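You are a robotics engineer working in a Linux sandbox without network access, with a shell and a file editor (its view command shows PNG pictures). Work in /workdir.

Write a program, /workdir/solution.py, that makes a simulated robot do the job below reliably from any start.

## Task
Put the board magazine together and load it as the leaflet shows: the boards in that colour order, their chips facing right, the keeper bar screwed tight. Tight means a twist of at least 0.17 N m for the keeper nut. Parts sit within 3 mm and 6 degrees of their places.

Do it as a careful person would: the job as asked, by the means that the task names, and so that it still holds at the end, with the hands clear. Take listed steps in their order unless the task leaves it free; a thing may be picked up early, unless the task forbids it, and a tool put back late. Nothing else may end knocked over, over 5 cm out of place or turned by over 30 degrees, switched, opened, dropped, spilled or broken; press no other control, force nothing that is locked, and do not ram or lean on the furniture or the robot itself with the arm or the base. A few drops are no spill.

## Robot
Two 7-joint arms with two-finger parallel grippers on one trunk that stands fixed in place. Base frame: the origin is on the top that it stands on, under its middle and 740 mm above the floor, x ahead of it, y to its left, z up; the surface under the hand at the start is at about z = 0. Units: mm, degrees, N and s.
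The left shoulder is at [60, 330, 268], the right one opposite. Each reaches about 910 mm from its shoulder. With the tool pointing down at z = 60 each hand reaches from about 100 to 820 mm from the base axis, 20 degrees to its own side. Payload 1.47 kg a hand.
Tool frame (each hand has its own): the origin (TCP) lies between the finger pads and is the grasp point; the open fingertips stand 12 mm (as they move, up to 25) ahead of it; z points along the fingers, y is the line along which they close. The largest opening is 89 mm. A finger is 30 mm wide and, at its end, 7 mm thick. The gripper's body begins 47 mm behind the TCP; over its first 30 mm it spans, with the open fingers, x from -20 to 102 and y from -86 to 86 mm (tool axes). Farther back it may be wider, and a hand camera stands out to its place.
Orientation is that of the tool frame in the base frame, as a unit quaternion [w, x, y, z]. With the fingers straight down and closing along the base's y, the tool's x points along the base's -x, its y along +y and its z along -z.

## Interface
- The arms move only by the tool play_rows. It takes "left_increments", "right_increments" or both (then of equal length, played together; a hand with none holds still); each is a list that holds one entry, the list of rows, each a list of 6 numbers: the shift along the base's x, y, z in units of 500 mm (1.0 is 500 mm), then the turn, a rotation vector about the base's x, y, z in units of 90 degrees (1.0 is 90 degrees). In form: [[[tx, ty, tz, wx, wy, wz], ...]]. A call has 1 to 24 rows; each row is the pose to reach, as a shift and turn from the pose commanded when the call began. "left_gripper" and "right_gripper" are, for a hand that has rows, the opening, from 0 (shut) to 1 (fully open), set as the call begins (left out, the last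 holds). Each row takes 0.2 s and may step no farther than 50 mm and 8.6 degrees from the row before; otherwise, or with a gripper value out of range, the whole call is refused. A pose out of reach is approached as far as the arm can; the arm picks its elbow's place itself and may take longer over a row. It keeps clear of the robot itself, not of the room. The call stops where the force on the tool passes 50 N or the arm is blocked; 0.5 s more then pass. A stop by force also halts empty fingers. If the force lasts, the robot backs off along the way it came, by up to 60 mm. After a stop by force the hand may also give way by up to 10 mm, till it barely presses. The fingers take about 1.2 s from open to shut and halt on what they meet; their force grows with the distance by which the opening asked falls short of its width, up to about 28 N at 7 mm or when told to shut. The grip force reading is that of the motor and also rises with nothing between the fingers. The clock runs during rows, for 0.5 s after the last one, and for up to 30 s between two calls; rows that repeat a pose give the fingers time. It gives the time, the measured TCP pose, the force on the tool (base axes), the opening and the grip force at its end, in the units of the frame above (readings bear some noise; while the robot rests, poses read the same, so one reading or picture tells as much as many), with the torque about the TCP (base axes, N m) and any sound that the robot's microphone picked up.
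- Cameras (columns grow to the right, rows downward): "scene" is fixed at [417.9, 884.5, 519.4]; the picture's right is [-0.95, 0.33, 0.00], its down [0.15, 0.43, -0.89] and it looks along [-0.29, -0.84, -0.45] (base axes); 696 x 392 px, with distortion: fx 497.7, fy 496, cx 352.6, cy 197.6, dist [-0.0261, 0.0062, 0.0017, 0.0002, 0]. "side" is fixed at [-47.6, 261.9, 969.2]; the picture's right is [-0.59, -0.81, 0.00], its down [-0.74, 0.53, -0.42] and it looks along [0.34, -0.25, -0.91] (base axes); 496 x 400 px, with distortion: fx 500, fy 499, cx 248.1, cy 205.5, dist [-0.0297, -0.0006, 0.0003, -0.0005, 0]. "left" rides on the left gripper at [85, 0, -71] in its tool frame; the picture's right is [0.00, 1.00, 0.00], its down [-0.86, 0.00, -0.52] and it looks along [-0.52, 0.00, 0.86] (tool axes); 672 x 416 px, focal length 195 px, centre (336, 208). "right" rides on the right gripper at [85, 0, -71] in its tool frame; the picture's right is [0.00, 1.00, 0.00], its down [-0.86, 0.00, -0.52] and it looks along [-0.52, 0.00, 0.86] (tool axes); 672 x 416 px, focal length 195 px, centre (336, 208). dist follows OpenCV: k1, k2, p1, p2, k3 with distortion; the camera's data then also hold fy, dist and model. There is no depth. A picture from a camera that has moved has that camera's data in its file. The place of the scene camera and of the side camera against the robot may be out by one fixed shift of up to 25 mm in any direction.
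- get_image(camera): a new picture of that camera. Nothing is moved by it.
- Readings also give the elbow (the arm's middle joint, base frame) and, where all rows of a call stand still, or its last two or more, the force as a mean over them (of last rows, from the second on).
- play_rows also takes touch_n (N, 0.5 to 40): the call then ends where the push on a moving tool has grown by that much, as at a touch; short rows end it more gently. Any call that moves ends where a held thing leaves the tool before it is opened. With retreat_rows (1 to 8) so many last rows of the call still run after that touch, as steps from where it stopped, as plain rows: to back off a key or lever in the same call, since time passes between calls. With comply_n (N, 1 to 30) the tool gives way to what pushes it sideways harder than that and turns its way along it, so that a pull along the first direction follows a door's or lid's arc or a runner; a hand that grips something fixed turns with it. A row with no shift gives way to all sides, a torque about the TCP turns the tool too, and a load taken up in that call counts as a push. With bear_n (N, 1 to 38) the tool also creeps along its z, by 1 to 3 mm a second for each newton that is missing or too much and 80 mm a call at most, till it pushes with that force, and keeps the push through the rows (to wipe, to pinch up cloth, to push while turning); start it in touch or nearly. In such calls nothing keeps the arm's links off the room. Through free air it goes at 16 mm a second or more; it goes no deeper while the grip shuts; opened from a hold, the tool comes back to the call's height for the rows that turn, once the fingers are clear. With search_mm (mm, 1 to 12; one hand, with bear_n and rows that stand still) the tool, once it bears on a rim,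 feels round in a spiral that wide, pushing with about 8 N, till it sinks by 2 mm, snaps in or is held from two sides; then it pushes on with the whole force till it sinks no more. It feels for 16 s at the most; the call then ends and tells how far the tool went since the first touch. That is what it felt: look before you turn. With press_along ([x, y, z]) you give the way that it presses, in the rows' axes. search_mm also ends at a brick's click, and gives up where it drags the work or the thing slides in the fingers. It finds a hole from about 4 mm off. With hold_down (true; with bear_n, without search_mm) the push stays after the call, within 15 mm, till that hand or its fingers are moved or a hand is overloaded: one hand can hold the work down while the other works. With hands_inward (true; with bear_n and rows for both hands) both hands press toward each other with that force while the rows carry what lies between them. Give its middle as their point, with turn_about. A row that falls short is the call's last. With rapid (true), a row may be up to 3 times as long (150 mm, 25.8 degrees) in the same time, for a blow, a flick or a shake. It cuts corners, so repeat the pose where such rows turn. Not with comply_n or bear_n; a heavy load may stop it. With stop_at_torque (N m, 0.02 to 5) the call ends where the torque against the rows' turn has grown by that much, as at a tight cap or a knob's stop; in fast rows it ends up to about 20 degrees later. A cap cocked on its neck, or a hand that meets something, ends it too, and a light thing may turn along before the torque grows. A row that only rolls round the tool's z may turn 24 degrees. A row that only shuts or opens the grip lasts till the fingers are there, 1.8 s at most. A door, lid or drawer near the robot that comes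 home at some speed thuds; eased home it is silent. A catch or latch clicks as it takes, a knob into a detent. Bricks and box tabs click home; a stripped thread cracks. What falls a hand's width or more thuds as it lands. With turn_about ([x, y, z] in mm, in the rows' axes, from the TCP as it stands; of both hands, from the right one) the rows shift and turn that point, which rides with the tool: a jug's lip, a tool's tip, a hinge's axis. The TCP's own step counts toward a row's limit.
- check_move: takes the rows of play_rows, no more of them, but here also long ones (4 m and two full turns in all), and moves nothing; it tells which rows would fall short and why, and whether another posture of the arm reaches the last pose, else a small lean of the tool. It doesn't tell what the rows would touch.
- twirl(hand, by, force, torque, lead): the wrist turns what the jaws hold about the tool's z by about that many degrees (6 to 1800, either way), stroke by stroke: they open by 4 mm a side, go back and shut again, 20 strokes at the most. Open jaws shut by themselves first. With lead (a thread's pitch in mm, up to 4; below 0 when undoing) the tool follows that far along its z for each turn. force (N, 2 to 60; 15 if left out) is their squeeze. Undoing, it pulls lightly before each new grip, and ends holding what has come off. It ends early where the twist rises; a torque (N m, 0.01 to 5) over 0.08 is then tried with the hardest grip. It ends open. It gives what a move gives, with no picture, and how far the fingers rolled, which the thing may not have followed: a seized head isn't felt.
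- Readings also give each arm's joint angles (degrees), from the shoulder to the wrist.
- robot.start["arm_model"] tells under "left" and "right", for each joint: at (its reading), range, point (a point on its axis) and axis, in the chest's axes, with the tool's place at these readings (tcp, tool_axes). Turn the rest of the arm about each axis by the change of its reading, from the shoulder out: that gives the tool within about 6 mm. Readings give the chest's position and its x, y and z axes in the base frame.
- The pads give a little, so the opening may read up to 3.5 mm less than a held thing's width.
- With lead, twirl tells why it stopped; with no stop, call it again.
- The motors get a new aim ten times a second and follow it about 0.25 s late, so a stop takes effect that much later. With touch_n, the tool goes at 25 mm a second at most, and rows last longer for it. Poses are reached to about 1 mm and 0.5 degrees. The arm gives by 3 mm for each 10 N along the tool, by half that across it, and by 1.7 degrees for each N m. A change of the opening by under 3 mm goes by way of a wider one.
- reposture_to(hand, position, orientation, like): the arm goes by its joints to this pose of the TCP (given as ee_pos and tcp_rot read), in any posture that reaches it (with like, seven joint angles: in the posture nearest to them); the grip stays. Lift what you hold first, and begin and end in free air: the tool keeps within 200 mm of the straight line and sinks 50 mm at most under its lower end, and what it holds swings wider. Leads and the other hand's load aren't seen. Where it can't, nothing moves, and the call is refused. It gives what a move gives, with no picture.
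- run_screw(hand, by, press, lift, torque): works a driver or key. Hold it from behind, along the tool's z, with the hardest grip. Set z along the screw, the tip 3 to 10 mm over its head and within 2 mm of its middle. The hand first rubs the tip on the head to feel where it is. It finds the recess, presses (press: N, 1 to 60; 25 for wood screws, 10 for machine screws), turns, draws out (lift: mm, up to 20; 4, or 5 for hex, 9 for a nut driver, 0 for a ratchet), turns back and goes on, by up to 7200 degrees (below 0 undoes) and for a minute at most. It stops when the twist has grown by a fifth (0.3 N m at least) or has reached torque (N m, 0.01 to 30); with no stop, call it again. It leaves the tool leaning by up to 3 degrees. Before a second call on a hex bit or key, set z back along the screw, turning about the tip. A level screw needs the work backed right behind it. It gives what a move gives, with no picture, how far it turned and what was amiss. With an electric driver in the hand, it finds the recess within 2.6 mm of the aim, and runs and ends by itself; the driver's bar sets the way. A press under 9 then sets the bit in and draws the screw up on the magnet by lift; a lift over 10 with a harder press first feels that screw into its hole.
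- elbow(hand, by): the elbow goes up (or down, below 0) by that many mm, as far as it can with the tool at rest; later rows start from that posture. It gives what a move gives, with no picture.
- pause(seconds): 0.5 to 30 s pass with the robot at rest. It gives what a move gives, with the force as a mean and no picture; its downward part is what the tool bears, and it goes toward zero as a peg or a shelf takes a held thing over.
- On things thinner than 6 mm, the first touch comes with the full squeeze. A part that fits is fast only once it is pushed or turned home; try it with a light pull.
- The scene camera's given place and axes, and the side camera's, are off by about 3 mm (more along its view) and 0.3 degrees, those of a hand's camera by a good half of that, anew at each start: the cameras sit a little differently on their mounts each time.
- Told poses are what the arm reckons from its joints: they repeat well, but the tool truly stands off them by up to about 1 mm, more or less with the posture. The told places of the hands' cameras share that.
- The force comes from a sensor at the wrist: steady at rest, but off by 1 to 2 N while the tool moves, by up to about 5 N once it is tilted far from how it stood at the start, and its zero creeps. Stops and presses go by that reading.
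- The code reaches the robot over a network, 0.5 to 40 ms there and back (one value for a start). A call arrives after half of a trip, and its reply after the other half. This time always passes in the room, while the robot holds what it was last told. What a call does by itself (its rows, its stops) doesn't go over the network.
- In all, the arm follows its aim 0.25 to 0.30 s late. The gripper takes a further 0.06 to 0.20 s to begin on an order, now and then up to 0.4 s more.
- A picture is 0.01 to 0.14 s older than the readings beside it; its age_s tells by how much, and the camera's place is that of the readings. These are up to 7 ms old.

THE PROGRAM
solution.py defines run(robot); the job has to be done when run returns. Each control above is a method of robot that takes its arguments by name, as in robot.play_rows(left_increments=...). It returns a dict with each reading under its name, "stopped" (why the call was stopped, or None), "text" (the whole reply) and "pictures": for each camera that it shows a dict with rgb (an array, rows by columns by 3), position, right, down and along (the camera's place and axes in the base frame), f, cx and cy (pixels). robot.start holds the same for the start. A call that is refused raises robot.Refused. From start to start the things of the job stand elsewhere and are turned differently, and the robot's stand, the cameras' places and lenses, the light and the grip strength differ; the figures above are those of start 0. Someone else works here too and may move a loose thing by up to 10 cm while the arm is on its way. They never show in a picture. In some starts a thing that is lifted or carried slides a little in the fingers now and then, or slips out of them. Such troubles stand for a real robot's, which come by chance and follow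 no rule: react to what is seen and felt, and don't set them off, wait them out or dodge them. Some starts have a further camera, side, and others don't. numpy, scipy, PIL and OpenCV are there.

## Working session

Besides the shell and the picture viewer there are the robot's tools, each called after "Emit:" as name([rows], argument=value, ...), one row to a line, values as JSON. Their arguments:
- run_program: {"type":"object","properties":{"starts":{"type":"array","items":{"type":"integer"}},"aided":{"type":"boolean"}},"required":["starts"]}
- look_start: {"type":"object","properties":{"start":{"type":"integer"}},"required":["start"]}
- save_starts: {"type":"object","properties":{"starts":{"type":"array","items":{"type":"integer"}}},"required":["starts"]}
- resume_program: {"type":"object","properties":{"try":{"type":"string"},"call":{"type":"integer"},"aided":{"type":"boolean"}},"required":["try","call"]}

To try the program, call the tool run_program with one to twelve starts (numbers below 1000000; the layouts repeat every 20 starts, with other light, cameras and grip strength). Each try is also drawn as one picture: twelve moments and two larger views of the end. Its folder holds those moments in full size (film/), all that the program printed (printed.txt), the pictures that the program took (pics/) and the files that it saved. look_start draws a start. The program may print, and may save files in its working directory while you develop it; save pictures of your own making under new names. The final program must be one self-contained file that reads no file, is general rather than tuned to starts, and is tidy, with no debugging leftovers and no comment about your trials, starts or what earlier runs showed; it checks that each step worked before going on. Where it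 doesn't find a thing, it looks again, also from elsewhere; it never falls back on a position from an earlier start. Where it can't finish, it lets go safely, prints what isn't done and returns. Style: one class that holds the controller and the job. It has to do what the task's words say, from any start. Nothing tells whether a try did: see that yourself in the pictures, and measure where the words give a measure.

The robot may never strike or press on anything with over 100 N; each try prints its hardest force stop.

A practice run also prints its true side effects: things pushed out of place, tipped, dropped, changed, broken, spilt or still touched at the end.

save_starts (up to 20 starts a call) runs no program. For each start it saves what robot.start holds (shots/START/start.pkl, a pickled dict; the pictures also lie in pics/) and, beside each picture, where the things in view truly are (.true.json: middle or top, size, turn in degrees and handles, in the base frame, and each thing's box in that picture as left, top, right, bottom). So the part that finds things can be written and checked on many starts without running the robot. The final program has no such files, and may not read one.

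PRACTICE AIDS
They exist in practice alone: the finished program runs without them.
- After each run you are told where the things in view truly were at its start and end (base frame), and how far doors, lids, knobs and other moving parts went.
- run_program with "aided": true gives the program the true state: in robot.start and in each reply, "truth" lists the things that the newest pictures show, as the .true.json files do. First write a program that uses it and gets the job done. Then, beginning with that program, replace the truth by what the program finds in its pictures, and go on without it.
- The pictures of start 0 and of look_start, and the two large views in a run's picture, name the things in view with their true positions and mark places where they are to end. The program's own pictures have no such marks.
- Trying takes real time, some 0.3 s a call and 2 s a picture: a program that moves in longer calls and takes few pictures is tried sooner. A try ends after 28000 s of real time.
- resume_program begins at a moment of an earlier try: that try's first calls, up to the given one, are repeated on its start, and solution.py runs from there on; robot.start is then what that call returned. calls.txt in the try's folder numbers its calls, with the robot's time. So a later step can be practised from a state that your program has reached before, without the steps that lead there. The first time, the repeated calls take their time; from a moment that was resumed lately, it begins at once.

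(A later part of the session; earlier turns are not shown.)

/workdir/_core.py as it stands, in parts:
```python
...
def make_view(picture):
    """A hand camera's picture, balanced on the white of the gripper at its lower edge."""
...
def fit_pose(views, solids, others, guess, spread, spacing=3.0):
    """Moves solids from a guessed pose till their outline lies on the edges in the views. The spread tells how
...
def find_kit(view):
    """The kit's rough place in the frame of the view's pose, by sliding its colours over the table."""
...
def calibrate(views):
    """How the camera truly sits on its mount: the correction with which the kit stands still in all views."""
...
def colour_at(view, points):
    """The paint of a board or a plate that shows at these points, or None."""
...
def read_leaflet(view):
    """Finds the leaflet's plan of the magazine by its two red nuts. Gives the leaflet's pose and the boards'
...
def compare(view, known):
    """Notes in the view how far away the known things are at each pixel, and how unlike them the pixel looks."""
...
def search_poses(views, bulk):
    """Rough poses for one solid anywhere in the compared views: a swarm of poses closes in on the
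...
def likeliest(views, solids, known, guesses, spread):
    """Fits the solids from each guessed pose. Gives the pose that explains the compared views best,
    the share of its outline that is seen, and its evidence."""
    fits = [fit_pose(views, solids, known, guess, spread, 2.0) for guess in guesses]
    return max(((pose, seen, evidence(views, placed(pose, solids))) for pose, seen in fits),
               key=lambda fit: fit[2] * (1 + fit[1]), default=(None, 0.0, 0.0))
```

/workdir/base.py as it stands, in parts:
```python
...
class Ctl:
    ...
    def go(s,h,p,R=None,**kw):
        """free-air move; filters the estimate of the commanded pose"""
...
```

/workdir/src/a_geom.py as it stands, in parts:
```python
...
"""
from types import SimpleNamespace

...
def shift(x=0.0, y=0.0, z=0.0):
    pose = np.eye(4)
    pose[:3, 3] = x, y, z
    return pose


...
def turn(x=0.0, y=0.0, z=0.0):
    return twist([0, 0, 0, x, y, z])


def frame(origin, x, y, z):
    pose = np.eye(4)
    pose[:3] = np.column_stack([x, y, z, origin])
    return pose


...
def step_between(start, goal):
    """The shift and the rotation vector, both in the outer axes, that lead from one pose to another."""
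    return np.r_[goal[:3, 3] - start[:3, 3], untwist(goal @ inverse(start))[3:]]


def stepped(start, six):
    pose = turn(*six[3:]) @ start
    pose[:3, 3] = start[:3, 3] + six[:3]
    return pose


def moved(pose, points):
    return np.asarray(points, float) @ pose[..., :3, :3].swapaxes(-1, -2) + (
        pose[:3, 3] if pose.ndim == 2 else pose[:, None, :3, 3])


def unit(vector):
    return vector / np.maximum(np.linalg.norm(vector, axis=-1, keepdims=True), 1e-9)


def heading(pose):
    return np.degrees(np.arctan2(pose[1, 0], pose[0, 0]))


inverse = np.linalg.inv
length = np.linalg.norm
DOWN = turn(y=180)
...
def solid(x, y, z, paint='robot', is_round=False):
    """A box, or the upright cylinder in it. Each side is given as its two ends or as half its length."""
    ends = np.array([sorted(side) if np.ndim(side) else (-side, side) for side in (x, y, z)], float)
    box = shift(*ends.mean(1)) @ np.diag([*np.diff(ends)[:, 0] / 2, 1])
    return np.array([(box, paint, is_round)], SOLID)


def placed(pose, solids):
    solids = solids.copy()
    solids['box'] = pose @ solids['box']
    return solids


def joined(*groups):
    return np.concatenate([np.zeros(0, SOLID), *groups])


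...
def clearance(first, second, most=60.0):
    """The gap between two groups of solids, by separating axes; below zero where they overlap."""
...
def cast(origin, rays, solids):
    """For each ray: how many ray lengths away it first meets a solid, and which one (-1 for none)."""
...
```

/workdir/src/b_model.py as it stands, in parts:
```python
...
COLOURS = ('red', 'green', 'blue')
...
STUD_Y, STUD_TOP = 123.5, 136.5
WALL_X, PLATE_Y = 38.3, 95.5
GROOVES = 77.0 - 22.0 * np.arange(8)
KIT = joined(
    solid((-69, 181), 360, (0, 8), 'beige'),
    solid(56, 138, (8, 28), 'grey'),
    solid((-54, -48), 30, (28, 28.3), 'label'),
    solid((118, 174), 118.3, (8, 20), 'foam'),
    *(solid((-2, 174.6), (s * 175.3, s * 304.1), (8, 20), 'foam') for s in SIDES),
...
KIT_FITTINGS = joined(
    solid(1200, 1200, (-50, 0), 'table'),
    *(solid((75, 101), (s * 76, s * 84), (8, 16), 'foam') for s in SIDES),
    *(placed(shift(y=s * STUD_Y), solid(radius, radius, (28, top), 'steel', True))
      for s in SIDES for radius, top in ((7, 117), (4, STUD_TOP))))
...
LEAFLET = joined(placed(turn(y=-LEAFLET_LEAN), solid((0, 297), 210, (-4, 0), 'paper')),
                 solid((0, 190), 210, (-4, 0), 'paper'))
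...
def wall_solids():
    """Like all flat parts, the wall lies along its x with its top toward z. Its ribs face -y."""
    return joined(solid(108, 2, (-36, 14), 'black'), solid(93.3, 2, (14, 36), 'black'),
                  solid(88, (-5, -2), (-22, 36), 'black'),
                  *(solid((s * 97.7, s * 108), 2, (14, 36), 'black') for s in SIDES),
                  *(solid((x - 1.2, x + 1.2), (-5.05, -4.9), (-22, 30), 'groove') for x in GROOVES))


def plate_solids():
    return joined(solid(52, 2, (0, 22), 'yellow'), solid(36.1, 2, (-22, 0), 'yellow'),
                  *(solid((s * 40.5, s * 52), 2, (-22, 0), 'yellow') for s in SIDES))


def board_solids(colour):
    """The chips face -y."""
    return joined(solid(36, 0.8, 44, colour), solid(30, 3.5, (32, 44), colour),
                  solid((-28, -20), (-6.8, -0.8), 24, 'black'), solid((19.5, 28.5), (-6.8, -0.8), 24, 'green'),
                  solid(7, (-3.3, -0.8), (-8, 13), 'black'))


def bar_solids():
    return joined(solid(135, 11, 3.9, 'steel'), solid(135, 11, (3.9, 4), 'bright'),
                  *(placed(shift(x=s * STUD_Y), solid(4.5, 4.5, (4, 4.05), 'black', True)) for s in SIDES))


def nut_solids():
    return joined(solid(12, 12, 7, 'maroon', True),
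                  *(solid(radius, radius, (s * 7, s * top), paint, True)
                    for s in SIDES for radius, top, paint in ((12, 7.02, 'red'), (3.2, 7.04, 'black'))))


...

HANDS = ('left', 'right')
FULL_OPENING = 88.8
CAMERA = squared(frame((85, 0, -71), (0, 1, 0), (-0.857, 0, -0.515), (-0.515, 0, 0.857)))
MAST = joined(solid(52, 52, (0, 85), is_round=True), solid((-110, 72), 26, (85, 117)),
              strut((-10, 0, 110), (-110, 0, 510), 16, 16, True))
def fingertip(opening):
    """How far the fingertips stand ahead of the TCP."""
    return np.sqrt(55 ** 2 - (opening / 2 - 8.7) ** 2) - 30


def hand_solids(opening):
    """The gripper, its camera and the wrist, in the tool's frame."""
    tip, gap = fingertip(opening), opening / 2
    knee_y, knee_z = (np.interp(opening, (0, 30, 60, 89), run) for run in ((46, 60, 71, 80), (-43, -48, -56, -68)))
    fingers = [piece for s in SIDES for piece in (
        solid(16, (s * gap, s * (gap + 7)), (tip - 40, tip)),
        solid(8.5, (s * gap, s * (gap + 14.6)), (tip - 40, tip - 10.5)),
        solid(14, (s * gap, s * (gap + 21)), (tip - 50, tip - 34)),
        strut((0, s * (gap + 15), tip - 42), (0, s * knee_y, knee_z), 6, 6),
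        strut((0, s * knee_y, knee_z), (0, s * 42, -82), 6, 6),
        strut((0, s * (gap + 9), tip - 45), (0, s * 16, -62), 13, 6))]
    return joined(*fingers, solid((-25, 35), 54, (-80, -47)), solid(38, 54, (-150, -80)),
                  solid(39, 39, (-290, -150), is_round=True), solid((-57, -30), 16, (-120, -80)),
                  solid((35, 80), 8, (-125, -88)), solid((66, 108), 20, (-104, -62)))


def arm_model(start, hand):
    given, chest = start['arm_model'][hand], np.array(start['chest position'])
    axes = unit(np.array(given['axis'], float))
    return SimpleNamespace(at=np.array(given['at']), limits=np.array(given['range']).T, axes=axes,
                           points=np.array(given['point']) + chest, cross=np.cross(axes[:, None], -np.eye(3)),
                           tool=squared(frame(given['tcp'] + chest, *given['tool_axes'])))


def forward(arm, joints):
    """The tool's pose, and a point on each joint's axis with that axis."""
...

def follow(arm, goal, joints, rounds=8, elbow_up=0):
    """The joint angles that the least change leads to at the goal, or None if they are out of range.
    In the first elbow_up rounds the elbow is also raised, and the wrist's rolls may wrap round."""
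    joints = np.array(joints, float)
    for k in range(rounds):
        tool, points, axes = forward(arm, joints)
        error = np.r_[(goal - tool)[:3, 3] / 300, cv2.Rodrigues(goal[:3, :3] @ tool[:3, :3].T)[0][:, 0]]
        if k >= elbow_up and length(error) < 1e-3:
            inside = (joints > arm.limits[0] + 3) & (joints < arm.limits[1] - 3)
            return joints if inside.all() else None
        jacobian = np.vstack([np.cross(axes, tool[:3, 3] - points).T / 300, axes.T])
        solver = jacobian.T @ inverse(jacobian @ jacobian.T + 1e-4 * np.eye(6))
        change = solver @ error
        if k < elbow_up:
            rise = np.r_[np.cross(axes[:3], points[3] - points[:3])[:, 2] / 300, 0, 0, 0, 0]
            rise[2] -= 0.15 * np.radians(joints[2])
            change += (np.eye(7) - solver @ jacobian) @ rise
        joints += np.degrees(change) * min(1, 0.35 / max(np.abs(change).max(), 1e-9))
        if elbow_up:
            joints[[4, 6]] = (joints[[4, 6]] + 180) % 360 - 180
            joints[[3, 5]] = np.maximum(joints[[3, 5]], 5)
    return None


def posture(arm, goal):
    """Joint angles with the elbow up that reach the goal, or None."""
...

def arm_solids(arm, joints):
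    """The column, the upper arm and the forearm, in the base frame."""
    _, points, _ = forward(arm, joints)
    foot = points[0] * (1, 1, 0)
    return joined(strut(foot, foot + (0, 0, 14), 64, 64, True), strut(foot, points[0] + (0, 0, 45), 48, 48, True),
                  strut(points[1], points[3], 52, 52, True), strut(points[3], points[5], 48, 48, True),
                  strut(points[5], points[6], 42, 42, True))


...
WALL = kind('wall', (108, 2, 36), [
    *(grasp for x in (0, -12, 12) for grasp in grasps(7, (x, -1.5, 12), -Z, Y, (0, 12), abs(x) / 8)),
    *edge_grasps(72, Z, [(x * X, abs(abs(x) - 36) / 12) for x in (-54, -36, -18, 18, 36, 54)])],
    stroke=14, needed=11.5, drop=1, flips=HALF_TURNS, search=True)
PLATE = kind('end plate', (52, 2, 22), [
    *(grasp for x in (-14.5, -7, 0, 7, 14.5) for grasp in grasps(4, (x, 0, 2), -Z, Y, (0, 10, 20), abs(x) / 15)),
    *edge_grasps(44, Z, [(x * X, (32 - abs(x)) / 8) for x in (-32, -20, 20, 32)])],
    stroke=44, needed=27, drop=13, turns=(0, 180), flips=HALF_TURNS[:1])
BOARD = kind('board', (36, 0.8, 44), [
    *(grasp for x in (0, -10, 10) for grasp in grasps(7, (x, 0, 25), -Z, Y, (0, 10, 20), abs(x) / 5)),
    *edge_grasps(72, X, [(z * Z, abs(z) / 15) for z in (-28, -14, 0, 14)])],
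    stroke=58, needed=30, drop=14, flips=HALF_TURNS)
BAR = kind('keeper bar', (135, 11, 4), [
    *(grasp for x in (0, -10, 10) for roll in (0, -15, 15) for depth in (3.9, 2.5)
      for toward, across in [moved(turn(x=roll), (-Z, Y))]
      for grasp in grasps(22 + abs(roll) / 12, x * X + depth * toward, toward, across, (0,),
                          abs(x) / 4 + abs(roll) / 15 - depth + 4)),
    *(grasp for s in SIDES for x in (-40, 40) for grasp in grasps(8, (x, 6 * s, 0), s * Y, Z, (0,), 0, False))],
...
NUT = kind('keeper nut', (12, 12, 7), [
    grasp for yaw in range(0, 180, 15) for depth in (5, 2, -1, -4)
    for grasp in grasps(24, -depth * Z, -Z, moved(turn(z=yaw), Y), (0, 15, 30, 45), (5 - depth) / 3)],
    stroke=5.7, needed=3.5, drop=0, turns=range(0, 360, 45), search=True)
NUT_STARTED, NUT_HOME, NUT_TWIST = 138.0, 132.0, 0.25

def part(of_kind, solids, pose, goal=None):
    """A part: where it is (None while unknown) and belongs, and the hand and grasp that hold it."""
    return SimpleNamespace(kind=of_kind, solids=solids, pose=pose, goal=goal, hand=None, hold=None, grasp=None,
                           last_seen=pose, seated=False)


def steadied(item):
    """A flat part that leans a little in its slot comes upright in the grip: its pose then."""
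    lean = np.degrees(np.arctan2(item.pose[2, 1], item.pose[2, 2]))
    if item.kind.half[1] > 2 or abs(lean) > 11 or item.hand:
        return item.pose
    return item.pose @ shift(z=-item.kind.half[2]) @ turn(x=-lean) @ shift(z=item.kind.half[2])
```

```bash
cd /workdir
python3 - <<'E'
s=open('src/b_model.py').read()
a=s.index("def part(of_kind"); b=s.index("def steadied")
s=s[:a]+'''def part(of_kind, solids, pose, goal=None):
    """A part. pose: where it was last seen, and sure: whether it should still be there; goal: where it belongs;
    hand, hold and grasp: who holds it, its pose in that tool's frame, and how; source: where it was picked up."""
    return SimpleNamespace(kind=of_kind, solids=solids, pose=pose, sure=pose is not None, goal=goal, source=pose,
                           hand=None, hold=None, grasp=None)


'''+s[b:]
s+='''

def error_of(item):
    """How far the part is from its goal: the shift in the kit's axes, and the angle."""
    errors = [step_between(item.goal @ turn(z=yaw), item.pose) for yaw in item.kind.turns]
    angle = lean_of(item.pose) if item.kind is NUT else min(length(error[3:]) for error in errors)
    return errors[0][:3], angle


def is_home(item):
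    if item.hand or not item.sure:
        return False
    offset, angle = error_of(item)
    return length(offset[:2]) < 2.6 and -8 < offset[2] < 2.2 and angle < (20 if item.kind is NUT else 4.5)
'''
s=s.replace("def part(of_kind","@@").replace("@@","def part(of_kind")
open('src/b_model.py','w').write(s)
s=open('src/a_geom.py').read()
s=s.replace("inverse = np.linalg.inv","""def lean_of(pose):
    \"\"\"The angle between the pose's z and straight up.\"\"\"
    return np.degrees(np.arccos(np.clip(pose[2, 2], -1, 1)))


inverse = np.linalg.inv""")
open('src/a_geom.py','w').write(s)
E
cat > src/d_job.py <<'E'


# ---------------------------------------------------------------- the controller and the job

class MagazineBuilder:
    """An InterruptedError means that a step went amiss and is to be tried afresh; a RuntimeError ends the job."""

    def __init__(self, robot):
        self.robot, self.reading = robot, robot.start
        self.arms = {hand: arm_model(robot.start, hand) for hand in HANDS}
        self.aim = {hand: self.told(hand) for hand in HANDS}
        self.kit = {hand: np.eye(4) for hand in HANDS}
        self.mount = {hand: np.eye(4) for hand in HANDS}
        self.leaflet = solid((330, 900), 900, (0, 270))
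        self.parts, self.order, self.failed = [], [], []

    # ------------------------------------------------------------ readings and plain moves

    def told(self, hand):
        """The tool's pose in the base frame."""
        w, x, y, z = self.reading[hand + '_tcp_rot']
        return frame(self.reading[hand + '_ee_pos'], *Rotation.from_quat([x, y, z, w]).as_matrix().T)

    def tool(self, hand):
        """The tool's pose in the kit's frame."""
        return inverse(self.kit[hand]) @ self.told(hand)

    def joints(self, hand):
        return np.array(self.reading[hand + '_joint angles'], float)

    def opening(self, hand):
        return min(max(self.reading[hand + '_opening'], 0), FULL_OPENING)

    def load(self, hand):
        """The part that the hand holds, or None."""
        return next((item for item in self.parts if item.hand == hand), None)

    def call(self, control, **arguments):
        """Runs a control and takes in its readings. Gives why it stopped, if it did."""
        try:
            self.reading = getattr(self.robot, control)(**arguments)
        except self.robot.Refused as refusal:
            self.aim = {hand: self.told(hand) for hand in HANDS}
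            raise InterruptedError(f'a move was refused: {refusal}') from refusal
        stop = self.reading['stopped'] or ''
        for hand in HANDS:
            lag = step_between(self.aim[hand], self.told(hand))
            self.aim[hand] = stepped(self.aim[hand], lag * (1 if stop or length(lag) > 1.5 else 0.3))
        for item in filter(None, map(self.load, HANDS)):
            item.pose = self.tool(item.hand) @ item.hold
            if self.opening(item.hand) < 0.4 * item.grasp.width:
                item.hand, item.sure = None, False
                raise InterruptedError(f'the {item.kind.name} slipped out')
        return stop

    @staticmethod
    def rows(start, poses):
        return [[(step_between(start, pose) / (500, 500, 500, 90, 90, 90)).tolist() for pose in poses]]

    def move(self, hand, *poses, opening=None, pace=45.0, **options):
        """Leads the tool straight through the poses, at most pace mm a row. Gives why it stopped, if it did."""
        path = [self.aim[hand]]
        for pose in poses:
            start, step = path[-1], step_between(path[-1], self.kit[hand] @ pose)
            count = int(max(length(step[:3]) / pace, length(step[3:]) / 7.8)) + 1
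            path += [stepped(start, step * k / count) for k in range(1, count + 1)]
        path = path[1:] + path[-1:]
        if opening is not None:
            options[hand + '_gripper'] = min(opening / FULL_OPENING, 1.0)
        for first in range(0, len(path), 22):
            some = path[first:first + 22]
            options[hand + '_increments'], self.aim[hand] = self.rows(self.aim[hand], some), some[-1]
            stop = self.call('play_rows', **options)
            if stop and 'touch_n' in options:
                return stop
            if length(step_between(some[-1], self.told(hand))) > 5:
                raise InterruptedError(f'the {hand} arm did not get there: {stop or "it fell short"}')
        return ''

    def grip(self, hand, opening):
        self.call('play_rows', **{hand + '_increments': [[[0.0] * 6]],
                                  hand + '_gripper': min(opening / FULL_OPENING, 1.0)})

    def bear(self, hand, force, rows, **options):
        """Presses straight down with a steady force."""
        self.call('play_rows', **{hand + '_increments': [[[0.0] * 6] * rows]}, bear_n=force, press_along=[0, 0, -1],
                  **options)
        self.aim[hand] = shift(z=-0.3 * max(self.reading[hand + '_contact_force'][2], 0)) @ self.told(hand)

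    # ------------------------------------------------------------ what is in the way

    def things(self, *without):
        """All that is known to stand on the table."""
        items = [item for item in self.parts if item.pose is not None and not any(item is other for other in without)]
        return joined(KIT, KIT_FITTINGS, self.leaflet, *(placed(item.pose, item.solids) for item in items))

    def stand(self):
        """The parts of the robot that never move."""
        columns = (arm_solids(arm, arm.at)[:2] for arm in self.arms.values())
        return placed(inverse(self.kit['left']), joined(MAST, *columns))

    def body(self, hand, joints=None, opening=None):
        """The arm and its hand, as they are or at other joint angles."""
        links = arm_solids(self.arms[hand], self.joints(hand) if joints is None else joints)[2:]
        tool = self.told(hand) if joints is None else forward(self.arms[hand], joints)[0]
        gripper = hand_solids(self.opening(hand) if opening is None else opening)
        return placed(inverse(self.kit[hand]), joined(links, placed(tool, gripper)))

    def reach(self, hand, *poses):
        """The joint angles at the last of the poses, if the arm can go through them with its elbow up."""
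        arm = self.arms[hand]
        joints = posture(arm, self.kit[hand] @ poses[0])
        if joints is None or abs(joints[6]) > 163:
            return None
        for pose in poses[1:]:
            joints = None if joints is None else follow(arm, self.kit[hand] @ pose, joints, 12)
        return joints

    def free_at(self, hand, pose, obstacles, margin):
        joints = self.reach(hand, pose)
        return joints is not None and clearance(self.body(hand, joints), obstacles, margin) >= margin

    # ------------------------------------------------------------ longer ways

    def route(self, hand, goal, opening, obstacles):
        """The poses of a way to the goal: up, across with evenly turning joints, and down. None if there is none."""
        arm, kit, item = self.arms[hand], self.kit[hand], self.load(hand)
        start, opening = self.tool(hand), max(opening, self.opening(hand))

        def room(joints, most):
            gap = clearance(self.body(hand, joints, opening), obstacles, most)
            if item:
                carried = placed(inverse(kit) @ forward(arm, joints)[0] @ item.hold, item.solids)
                gap = min(gap, clearance(carried, obstacles, 2 * most) / 2)
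            return gap

        def passes(poses, joints, margin):
            """The joint angles at the end of the poses, if the arm keeps the margin all along."""
            for pose in poses:
                joints = follow(arm, kit @ pose, joints, 12)
                if joints is None or room(joints, 14) < margin:
                    return None
            return joints

        def upward(pose, height):
            rise = max(height - pose[2, 3], 0)
            return [shift(z=z) @ pose for z in np.linspace(0, rise, int(rise / 20) + 2)]

        now, final = follow(arm, kit @ start, self.joints(hand), limit=0), self.reach(hand, goal)
        if now is None or final is None:
            return None
        for height in np.arange(min(start[2, 3], goal[2, 3]), 520, 25):
            up, down = upward(start, height), upward(goal, height)
            begin, end = passes(up, now, min(1, room(now, 2) - 0.5)), passes(down, final, min(1, room(final, 2) - 0.5))
            if begin is None or end is None:
                return None
            count = int(max(np.abs(end - begin).max() / 6.5, length(up[-1][:3, 3] - down[-1][:3, 3]) / 36)) + 1
            across = [inverse(kit) @ forward(arm, joints)[0] for joints in np.linspace(begin, end, 2 * count + 1)]
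            if room(end, 14) >= 12 and passes(across, begin, 12) is not None and self.in_reach(hand, [*across, goal]):
                return across[::2]
        return None

    def in_reach(self, hand, poses):
        """The robot's own word on a way."""
        some = [self.kit[hand] @ poses[k] for k in np.unique(np.linspace(0, len(poses) - 1, 20).astype(int))]
        try:
            verdict = self.robot.check_move(**{hand + '_increments': self.rows(self.aim[hand], some)})
        except self.robot.Refused:
            return False
        return 'fall short' not in verdict['text']

    def raise_elbow(self, hand):
        arm = self.arms[hand]
        best = posture(arm, self.told(hand))
        missing = 0 if best is None else forward(arm, best)[1][3, 2] - forward(arm, self.joints(hand))[1][3, 2]
        if missing > 4:
            self.call('elbow', hand=hand, by=float(missing))

    def travel(self, hand, goal, opening=None):
        """Goes to a pose round all that is in the way; the other hand makes room if it has to."""
        other = OTHER[hand]
        self.raise_elbow(hand)
        for last_chance in (self.load(other) is not None or goal is self.parking, True):
            obstacles = joined(self.things(self.load(hand)), self.stand(), self.body(other))
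            way = self.route(hand, goal, opening or 0, obstacles)
            if way:
                self.move(hand, *way, goal, opening=opening)
                return self.raise_elbow(hand)
            if last_chance:
                raise InterruptedError(f'the {hand} hand has no free way')
            self.park(other)

    parking = None

    def park(self, hand):
        self.parking = inverse(self.kit[hand]) @ shift(250, SIDE[hand] * 560, 350) @ turn(z=180) @ DOWN
        if length(step_between(self.tool(hand), self.parking)) > 10:
            self.travel(hand, self.parking)

    # ------------------------------------------------------------ looking

    def register(self, hand, view, kit, spread):
        """Matches a picture to the kit, starting from a guess at the kit's place. Tells whether that worked."""
        camera, before = view.told @ self.mount[hand], self.kit[hand]
        self.kit[hand] = shift(*kit[:2, 3]) @ turn(z=heading(kit))
        view.pose, view.robot = inverse(self.kit[hand]) @ camera, joined(self.stand(), *map(self.body, HANDS))
        correction, seen = fit_pose([view], KIT, self.things()[len(KIT):], np.eye(4), spread, 4.0)
        self.kit[hand] = self.kit[hand] @ correction if seen > 0.55 else before
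        view.pose, view.robot = inverse(self.kit[hand]) @ camera, joined(self.stand(), *map(self.body, HANDS))
        return seen > 0.55

    def look(self, hand):
        """A picture from the hand's camera. It also tells that arm anew where the kit is."""
        view = make_view(self.robot.get_image(camera=hand)['pictures'][hand])
        view.matched = any(self.register(hand, view, self.kit[hand], spread) for spread in (
            (2, 2, 1.2, 0.15, 0.15, 0.3), (6, 6, 2, 0.25, 0.25, 1.2)))
        for item in filter(None, map(self.load, HANDS)):
            item.pose = self.tool(item.hand) @ item.hold
        return view

    def overview(self, hand):
        """Three pictures of the table from high up, with the camera turned a different way in each."""
        views, side = [], SIDE[hand]
        for x, y, yaw in ((300, 150, 0), (330, 330, -90), (300, 270, -180)):
            self.travel(hand, inverse(self.kit[hand]) @ shift(x, side * y, 390) @ turn(z=side * yaw) @ DOWN, FULL_OPENING)
            view = self.look(hand)
            if not view.matched:
                view.pose = view.told @ self.mount[hand]
                view.matched = self.register(hand, view, find_kit(view), (5, 5, 2, 0.25, 0.25, 1.2))
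                self.kit[OTHER[hand]] = self.kit[hand]
            views.append(view)
        self.park(hand)
        return [view for view in views if view.matched]

    def look_around(self, target):
        """Up to three close pictures of a spot, from different sides."""
        views = []
        for hand in sorted(HANDS, key=lambda hand: -SIDE[hand] * moved(self.kit[hand], target)[1]):
            obstacles = joined(self.things(), self.stand())
            for yaw in (180, 60, -60):
                choices = (shift(*target) @ turn(x=tilt * x, y=tilt * y) @ turn(z=yaw + spin) @ DOWN @ shift(z=-distance)
                           for distance in (max(130, 190 - target[2]), 260) for tilt in (0, 20, 35)
                           for x, y in ((0, 1), (1, 0), (-1, 0), (0, -1)) for spin in (0, 30))
                pose = next((pose for pose in choices if self.free_at(hand, pose, obstacles, 25)), None)
                if pose is not None and len(views) < 3:
                    self.travel(hand, pose, FULL_OPENING)
                    views.append(self.look(hand))
        return views

    def watch(self, hand, target):
        """A picture of a spot from the side, with the hand held clear above its own camera."""
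        obstacles = joined(self.things(), self.stand(), self.body(OTHER[hand]))
        for distance, rise, bearing in product((240, 300), (50, 100), (70, 55, 90, 110, 35, 130)):
            eye = moved(shift(*target) @ turn(z=SIDE[hand] * bearing), (distance, 0, 0))
            eye[2] = max(target[2], 125) + rise
            along = unit(target - eye)
            right = unit(np.cross(Z, along))
            pose = frame(eye, right, np.cross(along, right), along) @ inverse(CAMERA)
            if self.free_at(hand, pose, obstacles, 22):
                if length(step_between(self.tool(hand), pose)) > 30:
                    self.travel(hand, pose, 70)
                return [self.look(hand)]
        return []

    def identify(self, item, views):
        """Seeks the part all over the pictures; tells whether it was found."""
        known, kind = self.things(item), item.kind
        for view in views:
            compare(view, known)
        bulk = solid(*kind.half, item.solids['paint'][1], kind is NUT)[0]
        rough = search_poses(views, bulk)
        guesses = [pose @ flip for pose in rough for flip in (np.eye(4), *kind.flips)]
        if kind is NUT:
            guesses += [shift(*pose[:3, 3]) for pose in rough]
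        pose, seen, support = likeliest(views, item.solids, known, guesses, (2.5, 2.5, 2.5, 4, 4, 4))
        if seen < 0.4 or support < 60:
            return False
        item.pose = pose @ turn(x=180) if not kind.flips and pose[2, 2] < 0 else pose
        return True

    def locate(self, item):
        """Looks closely where the part was last seen; where it is not there, over the whole table."""
        wide_looks = 0
        for _ in range(6):
            if item.pose is None:
                wide_looks += 1
                if wide_looks > 2:
                    break
                self.identify(item, [view for hand in HANDS for view in self.overview(hand)])
                continue
            spot, item.pose = np.minimum(item.pose[:3, 3], (np.inf, np.inf, 60)), None
            if self.identify(item, self.look_around(spot)) and length(item.pose[:2, 3] - spot[:2]) < 70:
                item.sure = True
                return
        raise RuntimeError(f'the {item.kind.name} is nowhere to be seen')

    # ------------------------------------------------------------ choosing a grasp

    def choose_seat(self, item, hand, hold, width, wrist):
        """Which way round to put the part in, and how far above its seat the fingers must stop; or None."""
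        obstacles, gripper, seats = joined(self.things(item), self.stand()), hand_solids(width + 6), []
        for yaw in item.kind.turns:
            goal = item.goal @ turn(z=yaw)
            tool = goal @ inverse(hold)
            joints = self.reach(hand, shift(z=item.kind.stroke + 25) @ tool, tool)
            if joints is None or lean_of(tool @ DOWN) > 55:
                continue
            gaps = [clearance(placed(shift(z=z) @ tool, gripper), obstacles, 2) for z in range(item.kind.drop + 25)]
            drop = max((z + 1 for z, gap in enumerate(gaps) if gap < 0.7), default=0)
            if drop <= item.kind.drop:
                seats.append(SimpleNamespace(goal=goal, drop=drop,
                                             cost=drop / 6 + abs(joints[6] - wrist) / 150 + strain(joints)))
        return min(seats, key=lambda seat: seat.cost, default=None)

    def choose_grasp(self, item, hands):
        """The best hand, grasp and opening for the part as it lies, or None."""
        pose, best = steadied(item), SimpleNamespace(cost=np.inf)
        obstacles = joined(self.things(item), self.stand(), *([self.body(item.hand)] if item.hand else []))
        ways = [(grasp.cost + lean_of(pose @ grasp.pose @ DOWN) / 20 + 25 * (not grasp.placing), grasp)
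                for grasp in item.kind.grasps if lean_of(pose @ grasp.pose @ DOWN) < 62]
        for cost, grasp in sorted(ways, key=lambda way: way[0]):
            if cost > best.cost:
                break
            tool = pose @ grasp.pose
            if clearance(placed(tool, hand_solids(grasp.width)), obstacles, 1) < -0.6:
                continue
            openings = []
            for slack in (18, 10, 4.5):
                opening = min(grasp.width + slack, FULL_OPENING)
                gap = min(clearance(placed(tool @ shift(z=-back), hand_solids(opening)), obstacles, 4)
                          for back in (2.5, 15, 35, 60))
                if gap > -1.5:
                    openings.append((8 / slack + 1.2 * (4 - gap), opening))
            for hand in hands if openings else ():
                joints = self.reach(hand, tool @ shift(z=-HOVER), tool, shift(z=item.kind.stroke) @ tool)
                if joints is None or clearance(self.body(hand, joints)[:3], obstacles, 10) < 10:
                    continue
                total = (cost + min(openings)[0] + strain(joints) + abs(joints[6] - self.joints(hand)[6]) / 400
                         + 2 * (SIDE[hand] * pose[1, 3] < -100)
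                         + 6 * sum(tried == (hand, id(grasp)) for tried in self.failed))
                if total < best.cost and grasp.placing:
                    seat = self.choose_seat(item, hand, inverse(grasp.pose), grasp.width, joints[6])
                    total += seat.cost if seat else 25
                if total < best.cost:
                    best = SimpleNamespace(cost=total, hand=hand, grasp=grasp, opening=min(openings)[1])
        return best if best.cost < np.inf else None

    # ------------------------------------------------------------ picking up

    def confirm(self, item, view):
        """Refines the part's pose by a picture from just above it, and which way a board faces."""
        known, guesses = self.things(item), [item.pose]
        if item.kind is BOARD and lean_of(item.pose) < 12:
            middle = steadied(item)
            guesses.append(middle @ turn(z=180) @ inverse(middle) @ item.pose)
        compare(view, known)
        spread = (2, 2, 1, 3, 3, 1) if item.kind is NUT else (1.5, 2.5, 1, 3, 0.7, 1)
        pose, seen, support = likeliest([view], item.solids, known, guesses, spread)
        if seen < 0.35 or support <= 0:
            item.sure = False
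            raise InterruptedError(f'the {item.kind.name} is not where it was')
        turned = length(step_between(item.pose, pose)[3:]) > 90
        item.pose = pose
        if item.hand:
            item.hold = inverse(self.tool(item.hand)) @ pose
        if turned:
            raise InterruptedError(f'the {item.kind.name} faces the other way')

    def take(self, item, plan):
        """Closes a hand on the part, be it on the table or in the other hand."""
        hand, grasp, giver = plan.hand, plan.grasp, item.hand
        self.failed.append((hand, id(grasp)))
        self.travel(hand, steadied(item) @ grasp.pose @ shift(z=-HOVER), max(plan.opening, grasp.width + 14))
        self.confirm(item, self.look(hand))
        pose = steadied(item)
        tool, top = pose @ grasp.pose, (0, 0, item.kind.half[2])
        if pose is not item.pose and grasp.placing:
            astride = tool @ shift(z=moved(inverse(grasp.pose), top)[2] + 7 - fingertip(plan.opening))
            askew = shift(*(moved(item.pose, top) - moved(pose, top)))
            self.move(hand, askew @ astride @ shift(z=-15))
            self.move(hand, askew @ astride, pace=4, touch_n=6)
            self.move(hand, astride, astride, astride, opening=plan.opening)
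        else:
            self.move(hand, tool @ shift(z=-35), tool @ shift(z=-18), opening=plan.opening, pace=10)
        self.move(hand, tool, pace=3, touch_n=6)
        short = moved(inverse(self.tool(hand)), tool[:3, 3])[2]
        if short < 5:
            self.grip(hand, 0)
        if short >= 5 or not -4 < self.opening(hand) - grasp.width < 3:
            self.let_go(hand, plan.opening)
            item.sure = giver is not None
            raise InterruptedError(f'the fingers did not get hold of the {item.kind.name}')
        self.failed.pop()
        item.hand, item.grasp, item.hold = hand, grasp, inverse(self.tool(hand)) @ pose
        if giver:
            self.let_go(giver, self.opening(giver) + 16, 90)
        else:
            item.source = pose
            self.move(hand, shift(z=25) @ self.tool(hand), pace=10)

    def let_go(self, hand, opening, back=HOVER):
        item = self.load(hand)
        if item:
            item.hand = None
        self.grip(hand, opening)
        self.move(hand, self.tool(hand) @ shift(z=-back), pace=15)

    def hand_over(self, item):
        """Holds the part upright between the arms, looks which way round it is, and takes it with the other hand."""
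        giver, taker = item.hand, OTHER[item.hand]
        obstacles = joined(self.things(item), self.stand())
        for _ in range(4):
            spots = [inverse(self.kit[giver]) @ shift(x, -SIDE[giver] * y, z) @ turn(z=yaw) @ inverse(item.hold)
                     for z in (260, 320) for y in (60, 0, 130) for x in (330, 400) for yaw in range(0, 360, 30)]
            spots.sort(key=lambda pose: round(4 * SIDE[giver] * pose[1, 2]))
            spot = next((pose for pose in spots if self.free_at(giver, pose, obstacles, 30)
                         and self.reach(giver, pose, pose @ shift(z=-90)) is not None), None)
            if spot is None:
                break
            self.travel(giver, spot)
            views, known = [self.look(giver), *self.watch(taker, item.pose[:3, 3])], self.things(item)
            for view in views:
                compare(view, known)
            guesses = [item.pose @ flip for flip in (np.eye(4), *item.kind.flips)]
            item.pose = likeliest(views, item.solids, known, guesses, (3, 3, 3, 4, 4, 4))[0]
            item.hold = inverse(self.tool(giver)) @ item.pose
            plan = self.choose_grasp(item, [taker])
            if plan and plan.cost < 25:
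                return self.take(item, plan)
        raise RuntimeError(f'the {item.kind.name} cannot be passed to the other hand')

    # ------------------------------------------------------------ putting in

    def line_up(self, item, goal):
        """Sees with both cameras how the part sits in the fingers, and brings it just above its seat."""
        hand, kind = item.hand, item.kind
        spread = np.array((3, 3, 3, 4, 4, 0.1) if kind is NUT else (4, 1, 5, 1.5 + 3 * (kind is BAR), 4, 0.7))
        for gap in (10, 6, 6):
            views = [*self.watch(OTHER[hand], goal[:3, 3] + (0, 0, kind.stroke)), self.look(hand)]
            pose, seen = fit_pose(views, item.solids, self.things(item), item.pose, spread, 2.0)
            if seen < 0.45:
                pose, seen = fit_pose(views, item.solids, self.things(item), item.pose, 3 * spread, 2.0)
            if seen < 0.35:
                raise InterruptedError(f'the {kind.name} cannot be made out in the fingers')
            item.pose, item.hold = pose, inverse(self.tool(hand)) @ pose
            self.move(hand, shift(z=kind.stroke + gap) @ goal @ inverse(item.hold), pace=12)
            error = step_between(goal, pose)
            if gap < 10 and length(error[:2]) < 1 and length(error[3:]) < (5 if kind is NUT else 1):
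                return
            spread = np.minimum(spread, (1.5, 1.5, 1.5, 1.5, 1.5, 0.7))

    def lower(self, item, seat):
        """Lets the part down into its seat, feeling for it where it catches. Tells whether it went in."""
        hand, kind = item.hand, item.kind

        def height():
            return item.pose[2, 3] - seat.goal[2, 3]

        searches = 2 if kind.search else 0
        for _ in range(7):
            down = shift(z=seat.drop - height()) @ self.tool(hand)
            if not self.move(hand, down, pace=2, touch_n=5):
                return True
            caught = height()
            if caught > seat.drop + 1.5:
                self.bear(hand, 7, 4)
            if height() < seat.drop + 1.5:
                return True
            if caught - height() < 1.5:
                if height() < kind.stroke - kind.needed or not searches:
                    break
                searches -= 1
                self.bear(hand, 10, 2, search_mm=3)
        return height() < kind.stroke - kind.needed

    def inspect(self, item, hand):
        """Measures how the part stands after it was let go."""
        views = [self.look(hand), *self.watch(OTHER[hand], item.goal[:3, 3] + (0, 0, item.kind.stroke))]
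        item.pose, seen = fit_pose(views, item.solids, self.things(item), item.pose, (1, 1, 5, 1.5, 2, 0.7), 2.0)
        item.sure = seen > 0.35

    def put_in(self, item):
        hand, kind, width = item.hand, item.kind, item.grasp.width
        seat = self.choose_seat(item, hand, item.hold, width, self.joints(hand)[6]) if item.grasp.placing else None
        if seat is None:
            return self.hand_over(item)
        self.travel(hand, shift(z=kind.stroke + 25) @ seat.goal @ inverse(item.hold))
        self.line_up(item, seat.goal)
        seat.drop = (self.choose_seat(item, hand, item.hold, width, self.joints(hand)[6]) or seat).drop
        if not self.lower(item, seat):
            self.move(hand, shift(z=kind.stroke + 15) @ self.tool(hand), pace=10)
            raise InterruptedError(f'the {kind.name} did not go in')
        release = self.tool(hand)
        self.let_go(hand, width + 6)
        item.pose = shift(z=(seat.goal - item.pose)[2, 3] * 0.7) @ seat.goal @ shift(z=(item.pose - seat.goal)[2, 3])
        self.inspect(item, hand)
        offset, angle = error_of(item)
        if item.sure and kind is not NUT and offset[2] > 1.5 and length(offset[:2]) < 4 and angle < 10:
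            self.move(hand, shift(z=45) @ release, opening=0)
            self.bear(hand, 10, 20)
            self.move(hand, release @ shift(z=-HOVER), pace=15)
            self.inspect(item, hand)

    def install(self, item):
        """Brings a part from wherever it is to its place, starting afresh after each mishap."""
        self.failed = []
        for _ in range(16):
            try:
                if item.hand:
                    self.put_in(item)
                elif not item.sure:
                    self.locate(item)
                elif not is_home(item):
                    plan = self.choose_grasp(item, HANDS)
                    if plan is None:
                        raise RuntimeError(f'the {item.kind.name} lies where no hand can take it')
                    self.take(item, plan)
            except InterruptedError as mishap:
                print(f'{mishap}; trying again')
            if is_home(item):
                return
        raise RuntimeError(f'the {item.kind.name} could not be put in')

    def tighten(self, nut):
        """Runs a nut that stands on its stud down to the bar and twists it tight."""
        on_stud = shift(*nut.goal[:2, 3], nut.pose[2, 3]) @ turn(z=180) @ DOWN @ shift(z=5 - fingertip(24))
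        options = [(strain(joints), hand) for hand in HANDS
                   for joints in [self.reach(hand, on_stud @ shift(z=-HOVER), on_stud)] if joints is not None]
        if not options:
            raise RuntimeError('a stud is out of reach')
        hand = min(options)[1]
        self.park(OTHER[hand])
        self.travel(hand, on_stud @ shift(z=-HOVER), 38)
        self.look(hand)
        self.move(hand, on_stud @ shift(z=-18))
        self.move(hand, on_stud, pace=4, touch_n=6)
        tight = any('rose to the torque' in self.call('twirl', hand=hand, by=1800, force=15, torque=NUT_TWIST, lead=1)
                    for _ in range(3))
        self.let_go(hand, 38)
        nut.pose = shift(*nut.goal[:2, 3], NUT_HOME)
        self.inspect(nut, hand)
        return tight and nut.sure and nut.pose[2, 3] < NUT_HOME + 2

    # ------------------------------------------------------------ the job

    def take_stock(self):
        """Finds the kit, the leaflet and the parts, and learns how the cameras sit on the hands."""
        self.walls = [part(WALL, wall_solids(), shift(146 + 16.5 * s, 0, 44) @ turn(z=-90 * s),
                           shift(WALL_X * s, 0, 50) @ turn(z=90 * s)) for s in (-1, 1)]
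        self.walls = [part(WALL, wall_solids(), shift(146 + 16.5 * s, 0, 44) @ turn(z=-90 * s),
                           shift(WALL_X * s, 0, 50) @ turn(z=-90 * s)) for s in (-1, 1)]
        self.plates = [part(PLATE, plate_solids(), shift(-36, 225 * s, 30) @ turn(z=90)) for s in SIDES]
        self.boards = [part(BOARD, board_solids('robot'), shift(x, y * s, 8) @ turn(x=4) @ shift(z=44))
                       for s in SIDES for y in (200, 280) for x in (46, 126)]
        self.bar = part(BAR, bar_solids(), shift(88, 0, 20) @ turn(z=90), shift(z=121) @ turn(z=90))
        self.nuts = [part(NUT, nut_solids(), None) for _ in SIDES]
        self.parts = [*self.walls, *self.plates, *self.boards, self.bar, *self.nuts]
        views = []
        for hand in HANDS:
            own = self.overview(hand)
            if len(own) < 2:
                own += self.overview(hand)
            if len(own) < 2:
                raise RuntimeError('the kit is nowhere to be seen')
            self.mount[hand] = calibrate(own)
            self.kit[hand] = own[-1].told @ self.mount[hand] @ inverse(own[-1].pose)
            views += own
        self.read_order(views)
        self.read_racks(views)
        for nut in self.nuts:
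            self.identify(nut, views)

    def read_order(self, views):
        """Reads the leaflet in all pictures, and from closer by till two readings agree."""
        readings = list(filter(None, map(read_leaflet, views)))
        for x, y in ((100, -100), (130, -30), (130, -170), (70, 40), (130, 110), (70, -240)):
            hand = 'right' if moved(self.kit['right'], (x, y, 0))[1] < 60 else 'left'
            pose = shift(x, y, 300) @ turn(y=-12) @ DOWN
            if self.reach(hand, pose) is None:
                continue
            self.travel(hand, pose, FULL_OPENING)
            reading = read_leaflet(self.look(hand))
            if reading:
                self.leaflet = placed(reading[0], LEAFLET)
                if any(reading[1] == other[1] for other in readings):
                    self.order = reading[1]
                    return print('the leaflet shows', ', '.join(self.order))
                readings.append(reading)
        raise RuntimeError('the leaflet could not be read')

    def read_racks(self, views):
        """The colour of each board, by the vote of the pictures in which nothing hides it."""
        for board in self.boards:
            points = moved(board.pose, [(x, 0, z) for x in (-14, -7, 0, 7, 14) for z in (20, 27, 34, 40)])
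            known = self.things(board)
            votes = [colour_at(view, points) for view in views if
                     (cast(view.pose[:3, 3], points - view.pose[:3, 3], joined(known, view.robot))[0] > 1).all()]
            if not set(votes) & set(COLOURS):
                votes = [colour_at(view, points) for view in self.look_around(board.pose[:3, 3])]
            board.colour = max(COLOURS, key=votes.count)
            board.solids = board_solids(board.colour)
        if sorted(board.colour for board in self.boards) != sorted(self.order):
            raise RuntimeError('the boards in the racks do not match the leaflet')

    def across_walls(self, y, z):
        """The place of a plate or a board that spans the walls as they truly stand."""
        near, far = (wall.pose[1, 3] for wall in self.walls)
        return shift(0, y + (near + far) / 2, z) @ turn(z=np.degrees((far - near) / (2 * WALL_X)))

    def build_walls(self):
        for wall in self.walls:
            self.install(wall)

    def fit_plates(self):
        for plate, side in zip(self.plates, SIDES):
            plate.goal = self.across_walls(side * PLATE_Y, 64)
            self.install(plate)

    def load_boards(self):
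        """The left four and then the right four, each from the middle outward. A board comes from the far
        rack if it can, which leaves the near hand free to watch it."""
        for groove in (3, 2, 1, 0, 4, 5, 6, 7):
            board = min((board for board in self.boards if board.goal is None and board.colour == self.order[groove]),
                        key=lambda board: (board.pose[1, 3] * GROOVES[groove] > 0, -abs(board.pose[1, 3])))
            board.goal = self.across_walls(GROOVES[groove], 72)
            self.install(board)

    def lay_bar(self):
        self.install(self.bar)

    def screw_nuts(self):
        self.nuts.sort(key=lambda nut: np.inf if nut.pose is None else -nut.pose[1, 3])
        for nut, side in zip(self.nuts, SIDES):
            nut.goal = shift(0, side * STUD_Y, NUT_STARTED)
            for _ in range(3):
                self.install(nut)
                try:
                    if self.tighten(nut):
                        break
                except InterruptedError as mishap:
                    print(f'{mishap}; trying again')
            else:
                raise RuntimeError('a keeper nut could not be tightened')

    def clear_hands(self):
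        """Sets down what a hand still holds where it came from, and parks both hands."""
        for hand in sorted(HANDS, key=lambda hand: self.load(hand) is None):
            item = self.load(hand)
            try:
                if item:
                    self.travel(hand, shift(z=40) @ item.source @ inverse(item.hold))
                    self.move(hand, item.source @ inverse(item.hold), pace=2, touch_n=5)
                    self.let_go(hand, self.opening(hand) + 8)
                self.park(hand)
            except InterruptedError as mishap:
                print(mishap)

    def do_job(self):
        steps = [('taking stock', self.take_stock), ('the walls', self.build_walls),
                 ('the end plates', self.fit_plates), ('the boards', self.load_boards),
                 ('the keeper bar', self.lay_bar), ('the keeper nuts', self.screw_nuts)]
        try:
            while steps:
                steps[0][1]()
                steps.pop(0)
            print('the magazine is built, loaded and screwed tight')
        except (RuntimeError, InterruptedError) as trouble:
            print(f'stopped, as {trouble}. Not done:', ', '.join(name for name, _ in steps))
        self.clear_hands()


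def run(robot):
    MagazineBuilder(robot).do_job()
E
python3 - <<'E'
s=open('/workdir/src/d_job.py').read()
a=s.index("        self.walls = [part(WALL"); b=s.index("        self.walls = [part(WALL",a+10)
s=s[:a]+s[b:]
open('/workdir/src/d_job.py','w').write(s)
s=open('/workdir/src/b_model.py').read()
s=s.replace("HANDS = ('left', 'right')\n","HANDS = ('left', 'right')\nSIDE, OTHER = {'left': 1, 'right': -1}, {'left': 'right', 'right': 'left'}\nHOVER = 60.0\n")
s=s.replace("def follow(arm, goal, joints, rounds=8, elbow_up=0):","def follow(arm, goal, joints, rounds=8, elbow_up=0, limit=3):")
s=s.replace("(joints > arm.limits[0] + 3) & (joints < arm.limits[1] - 3)","(joints > arm.limits[0] + limit) & (joints < arm.limits[1] - limit)")
s=s.replace("def arm_solids(arm, joints):",'''def strain(joints):
    """A cost for a posture: least with the elbow well bent, and high where it is folded or stretched out."""
    return abs(joints[3] - 130) / 50 + max(joints[3] - 170, 0) / 3 + max(55 - joints[3], 0) / 10


def arm_solids(arm, joints):''')
s=s.replace("def hand_solids(opening):","@lru_cache(maxsize=64)\ndef hand_solids(opening):")
open('/workdir/src/b_model.py','w').write(s)
s=open('/workdir/src/a_geom.py').read()
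s=s.replace("from types import","from functools import lru_cache\nfrom itertools import product\nfrom types import")
open('/workdir/src/a_geom.py','w').write(s)
E
python3 -c "import dev"
```

```text
(no output)
```

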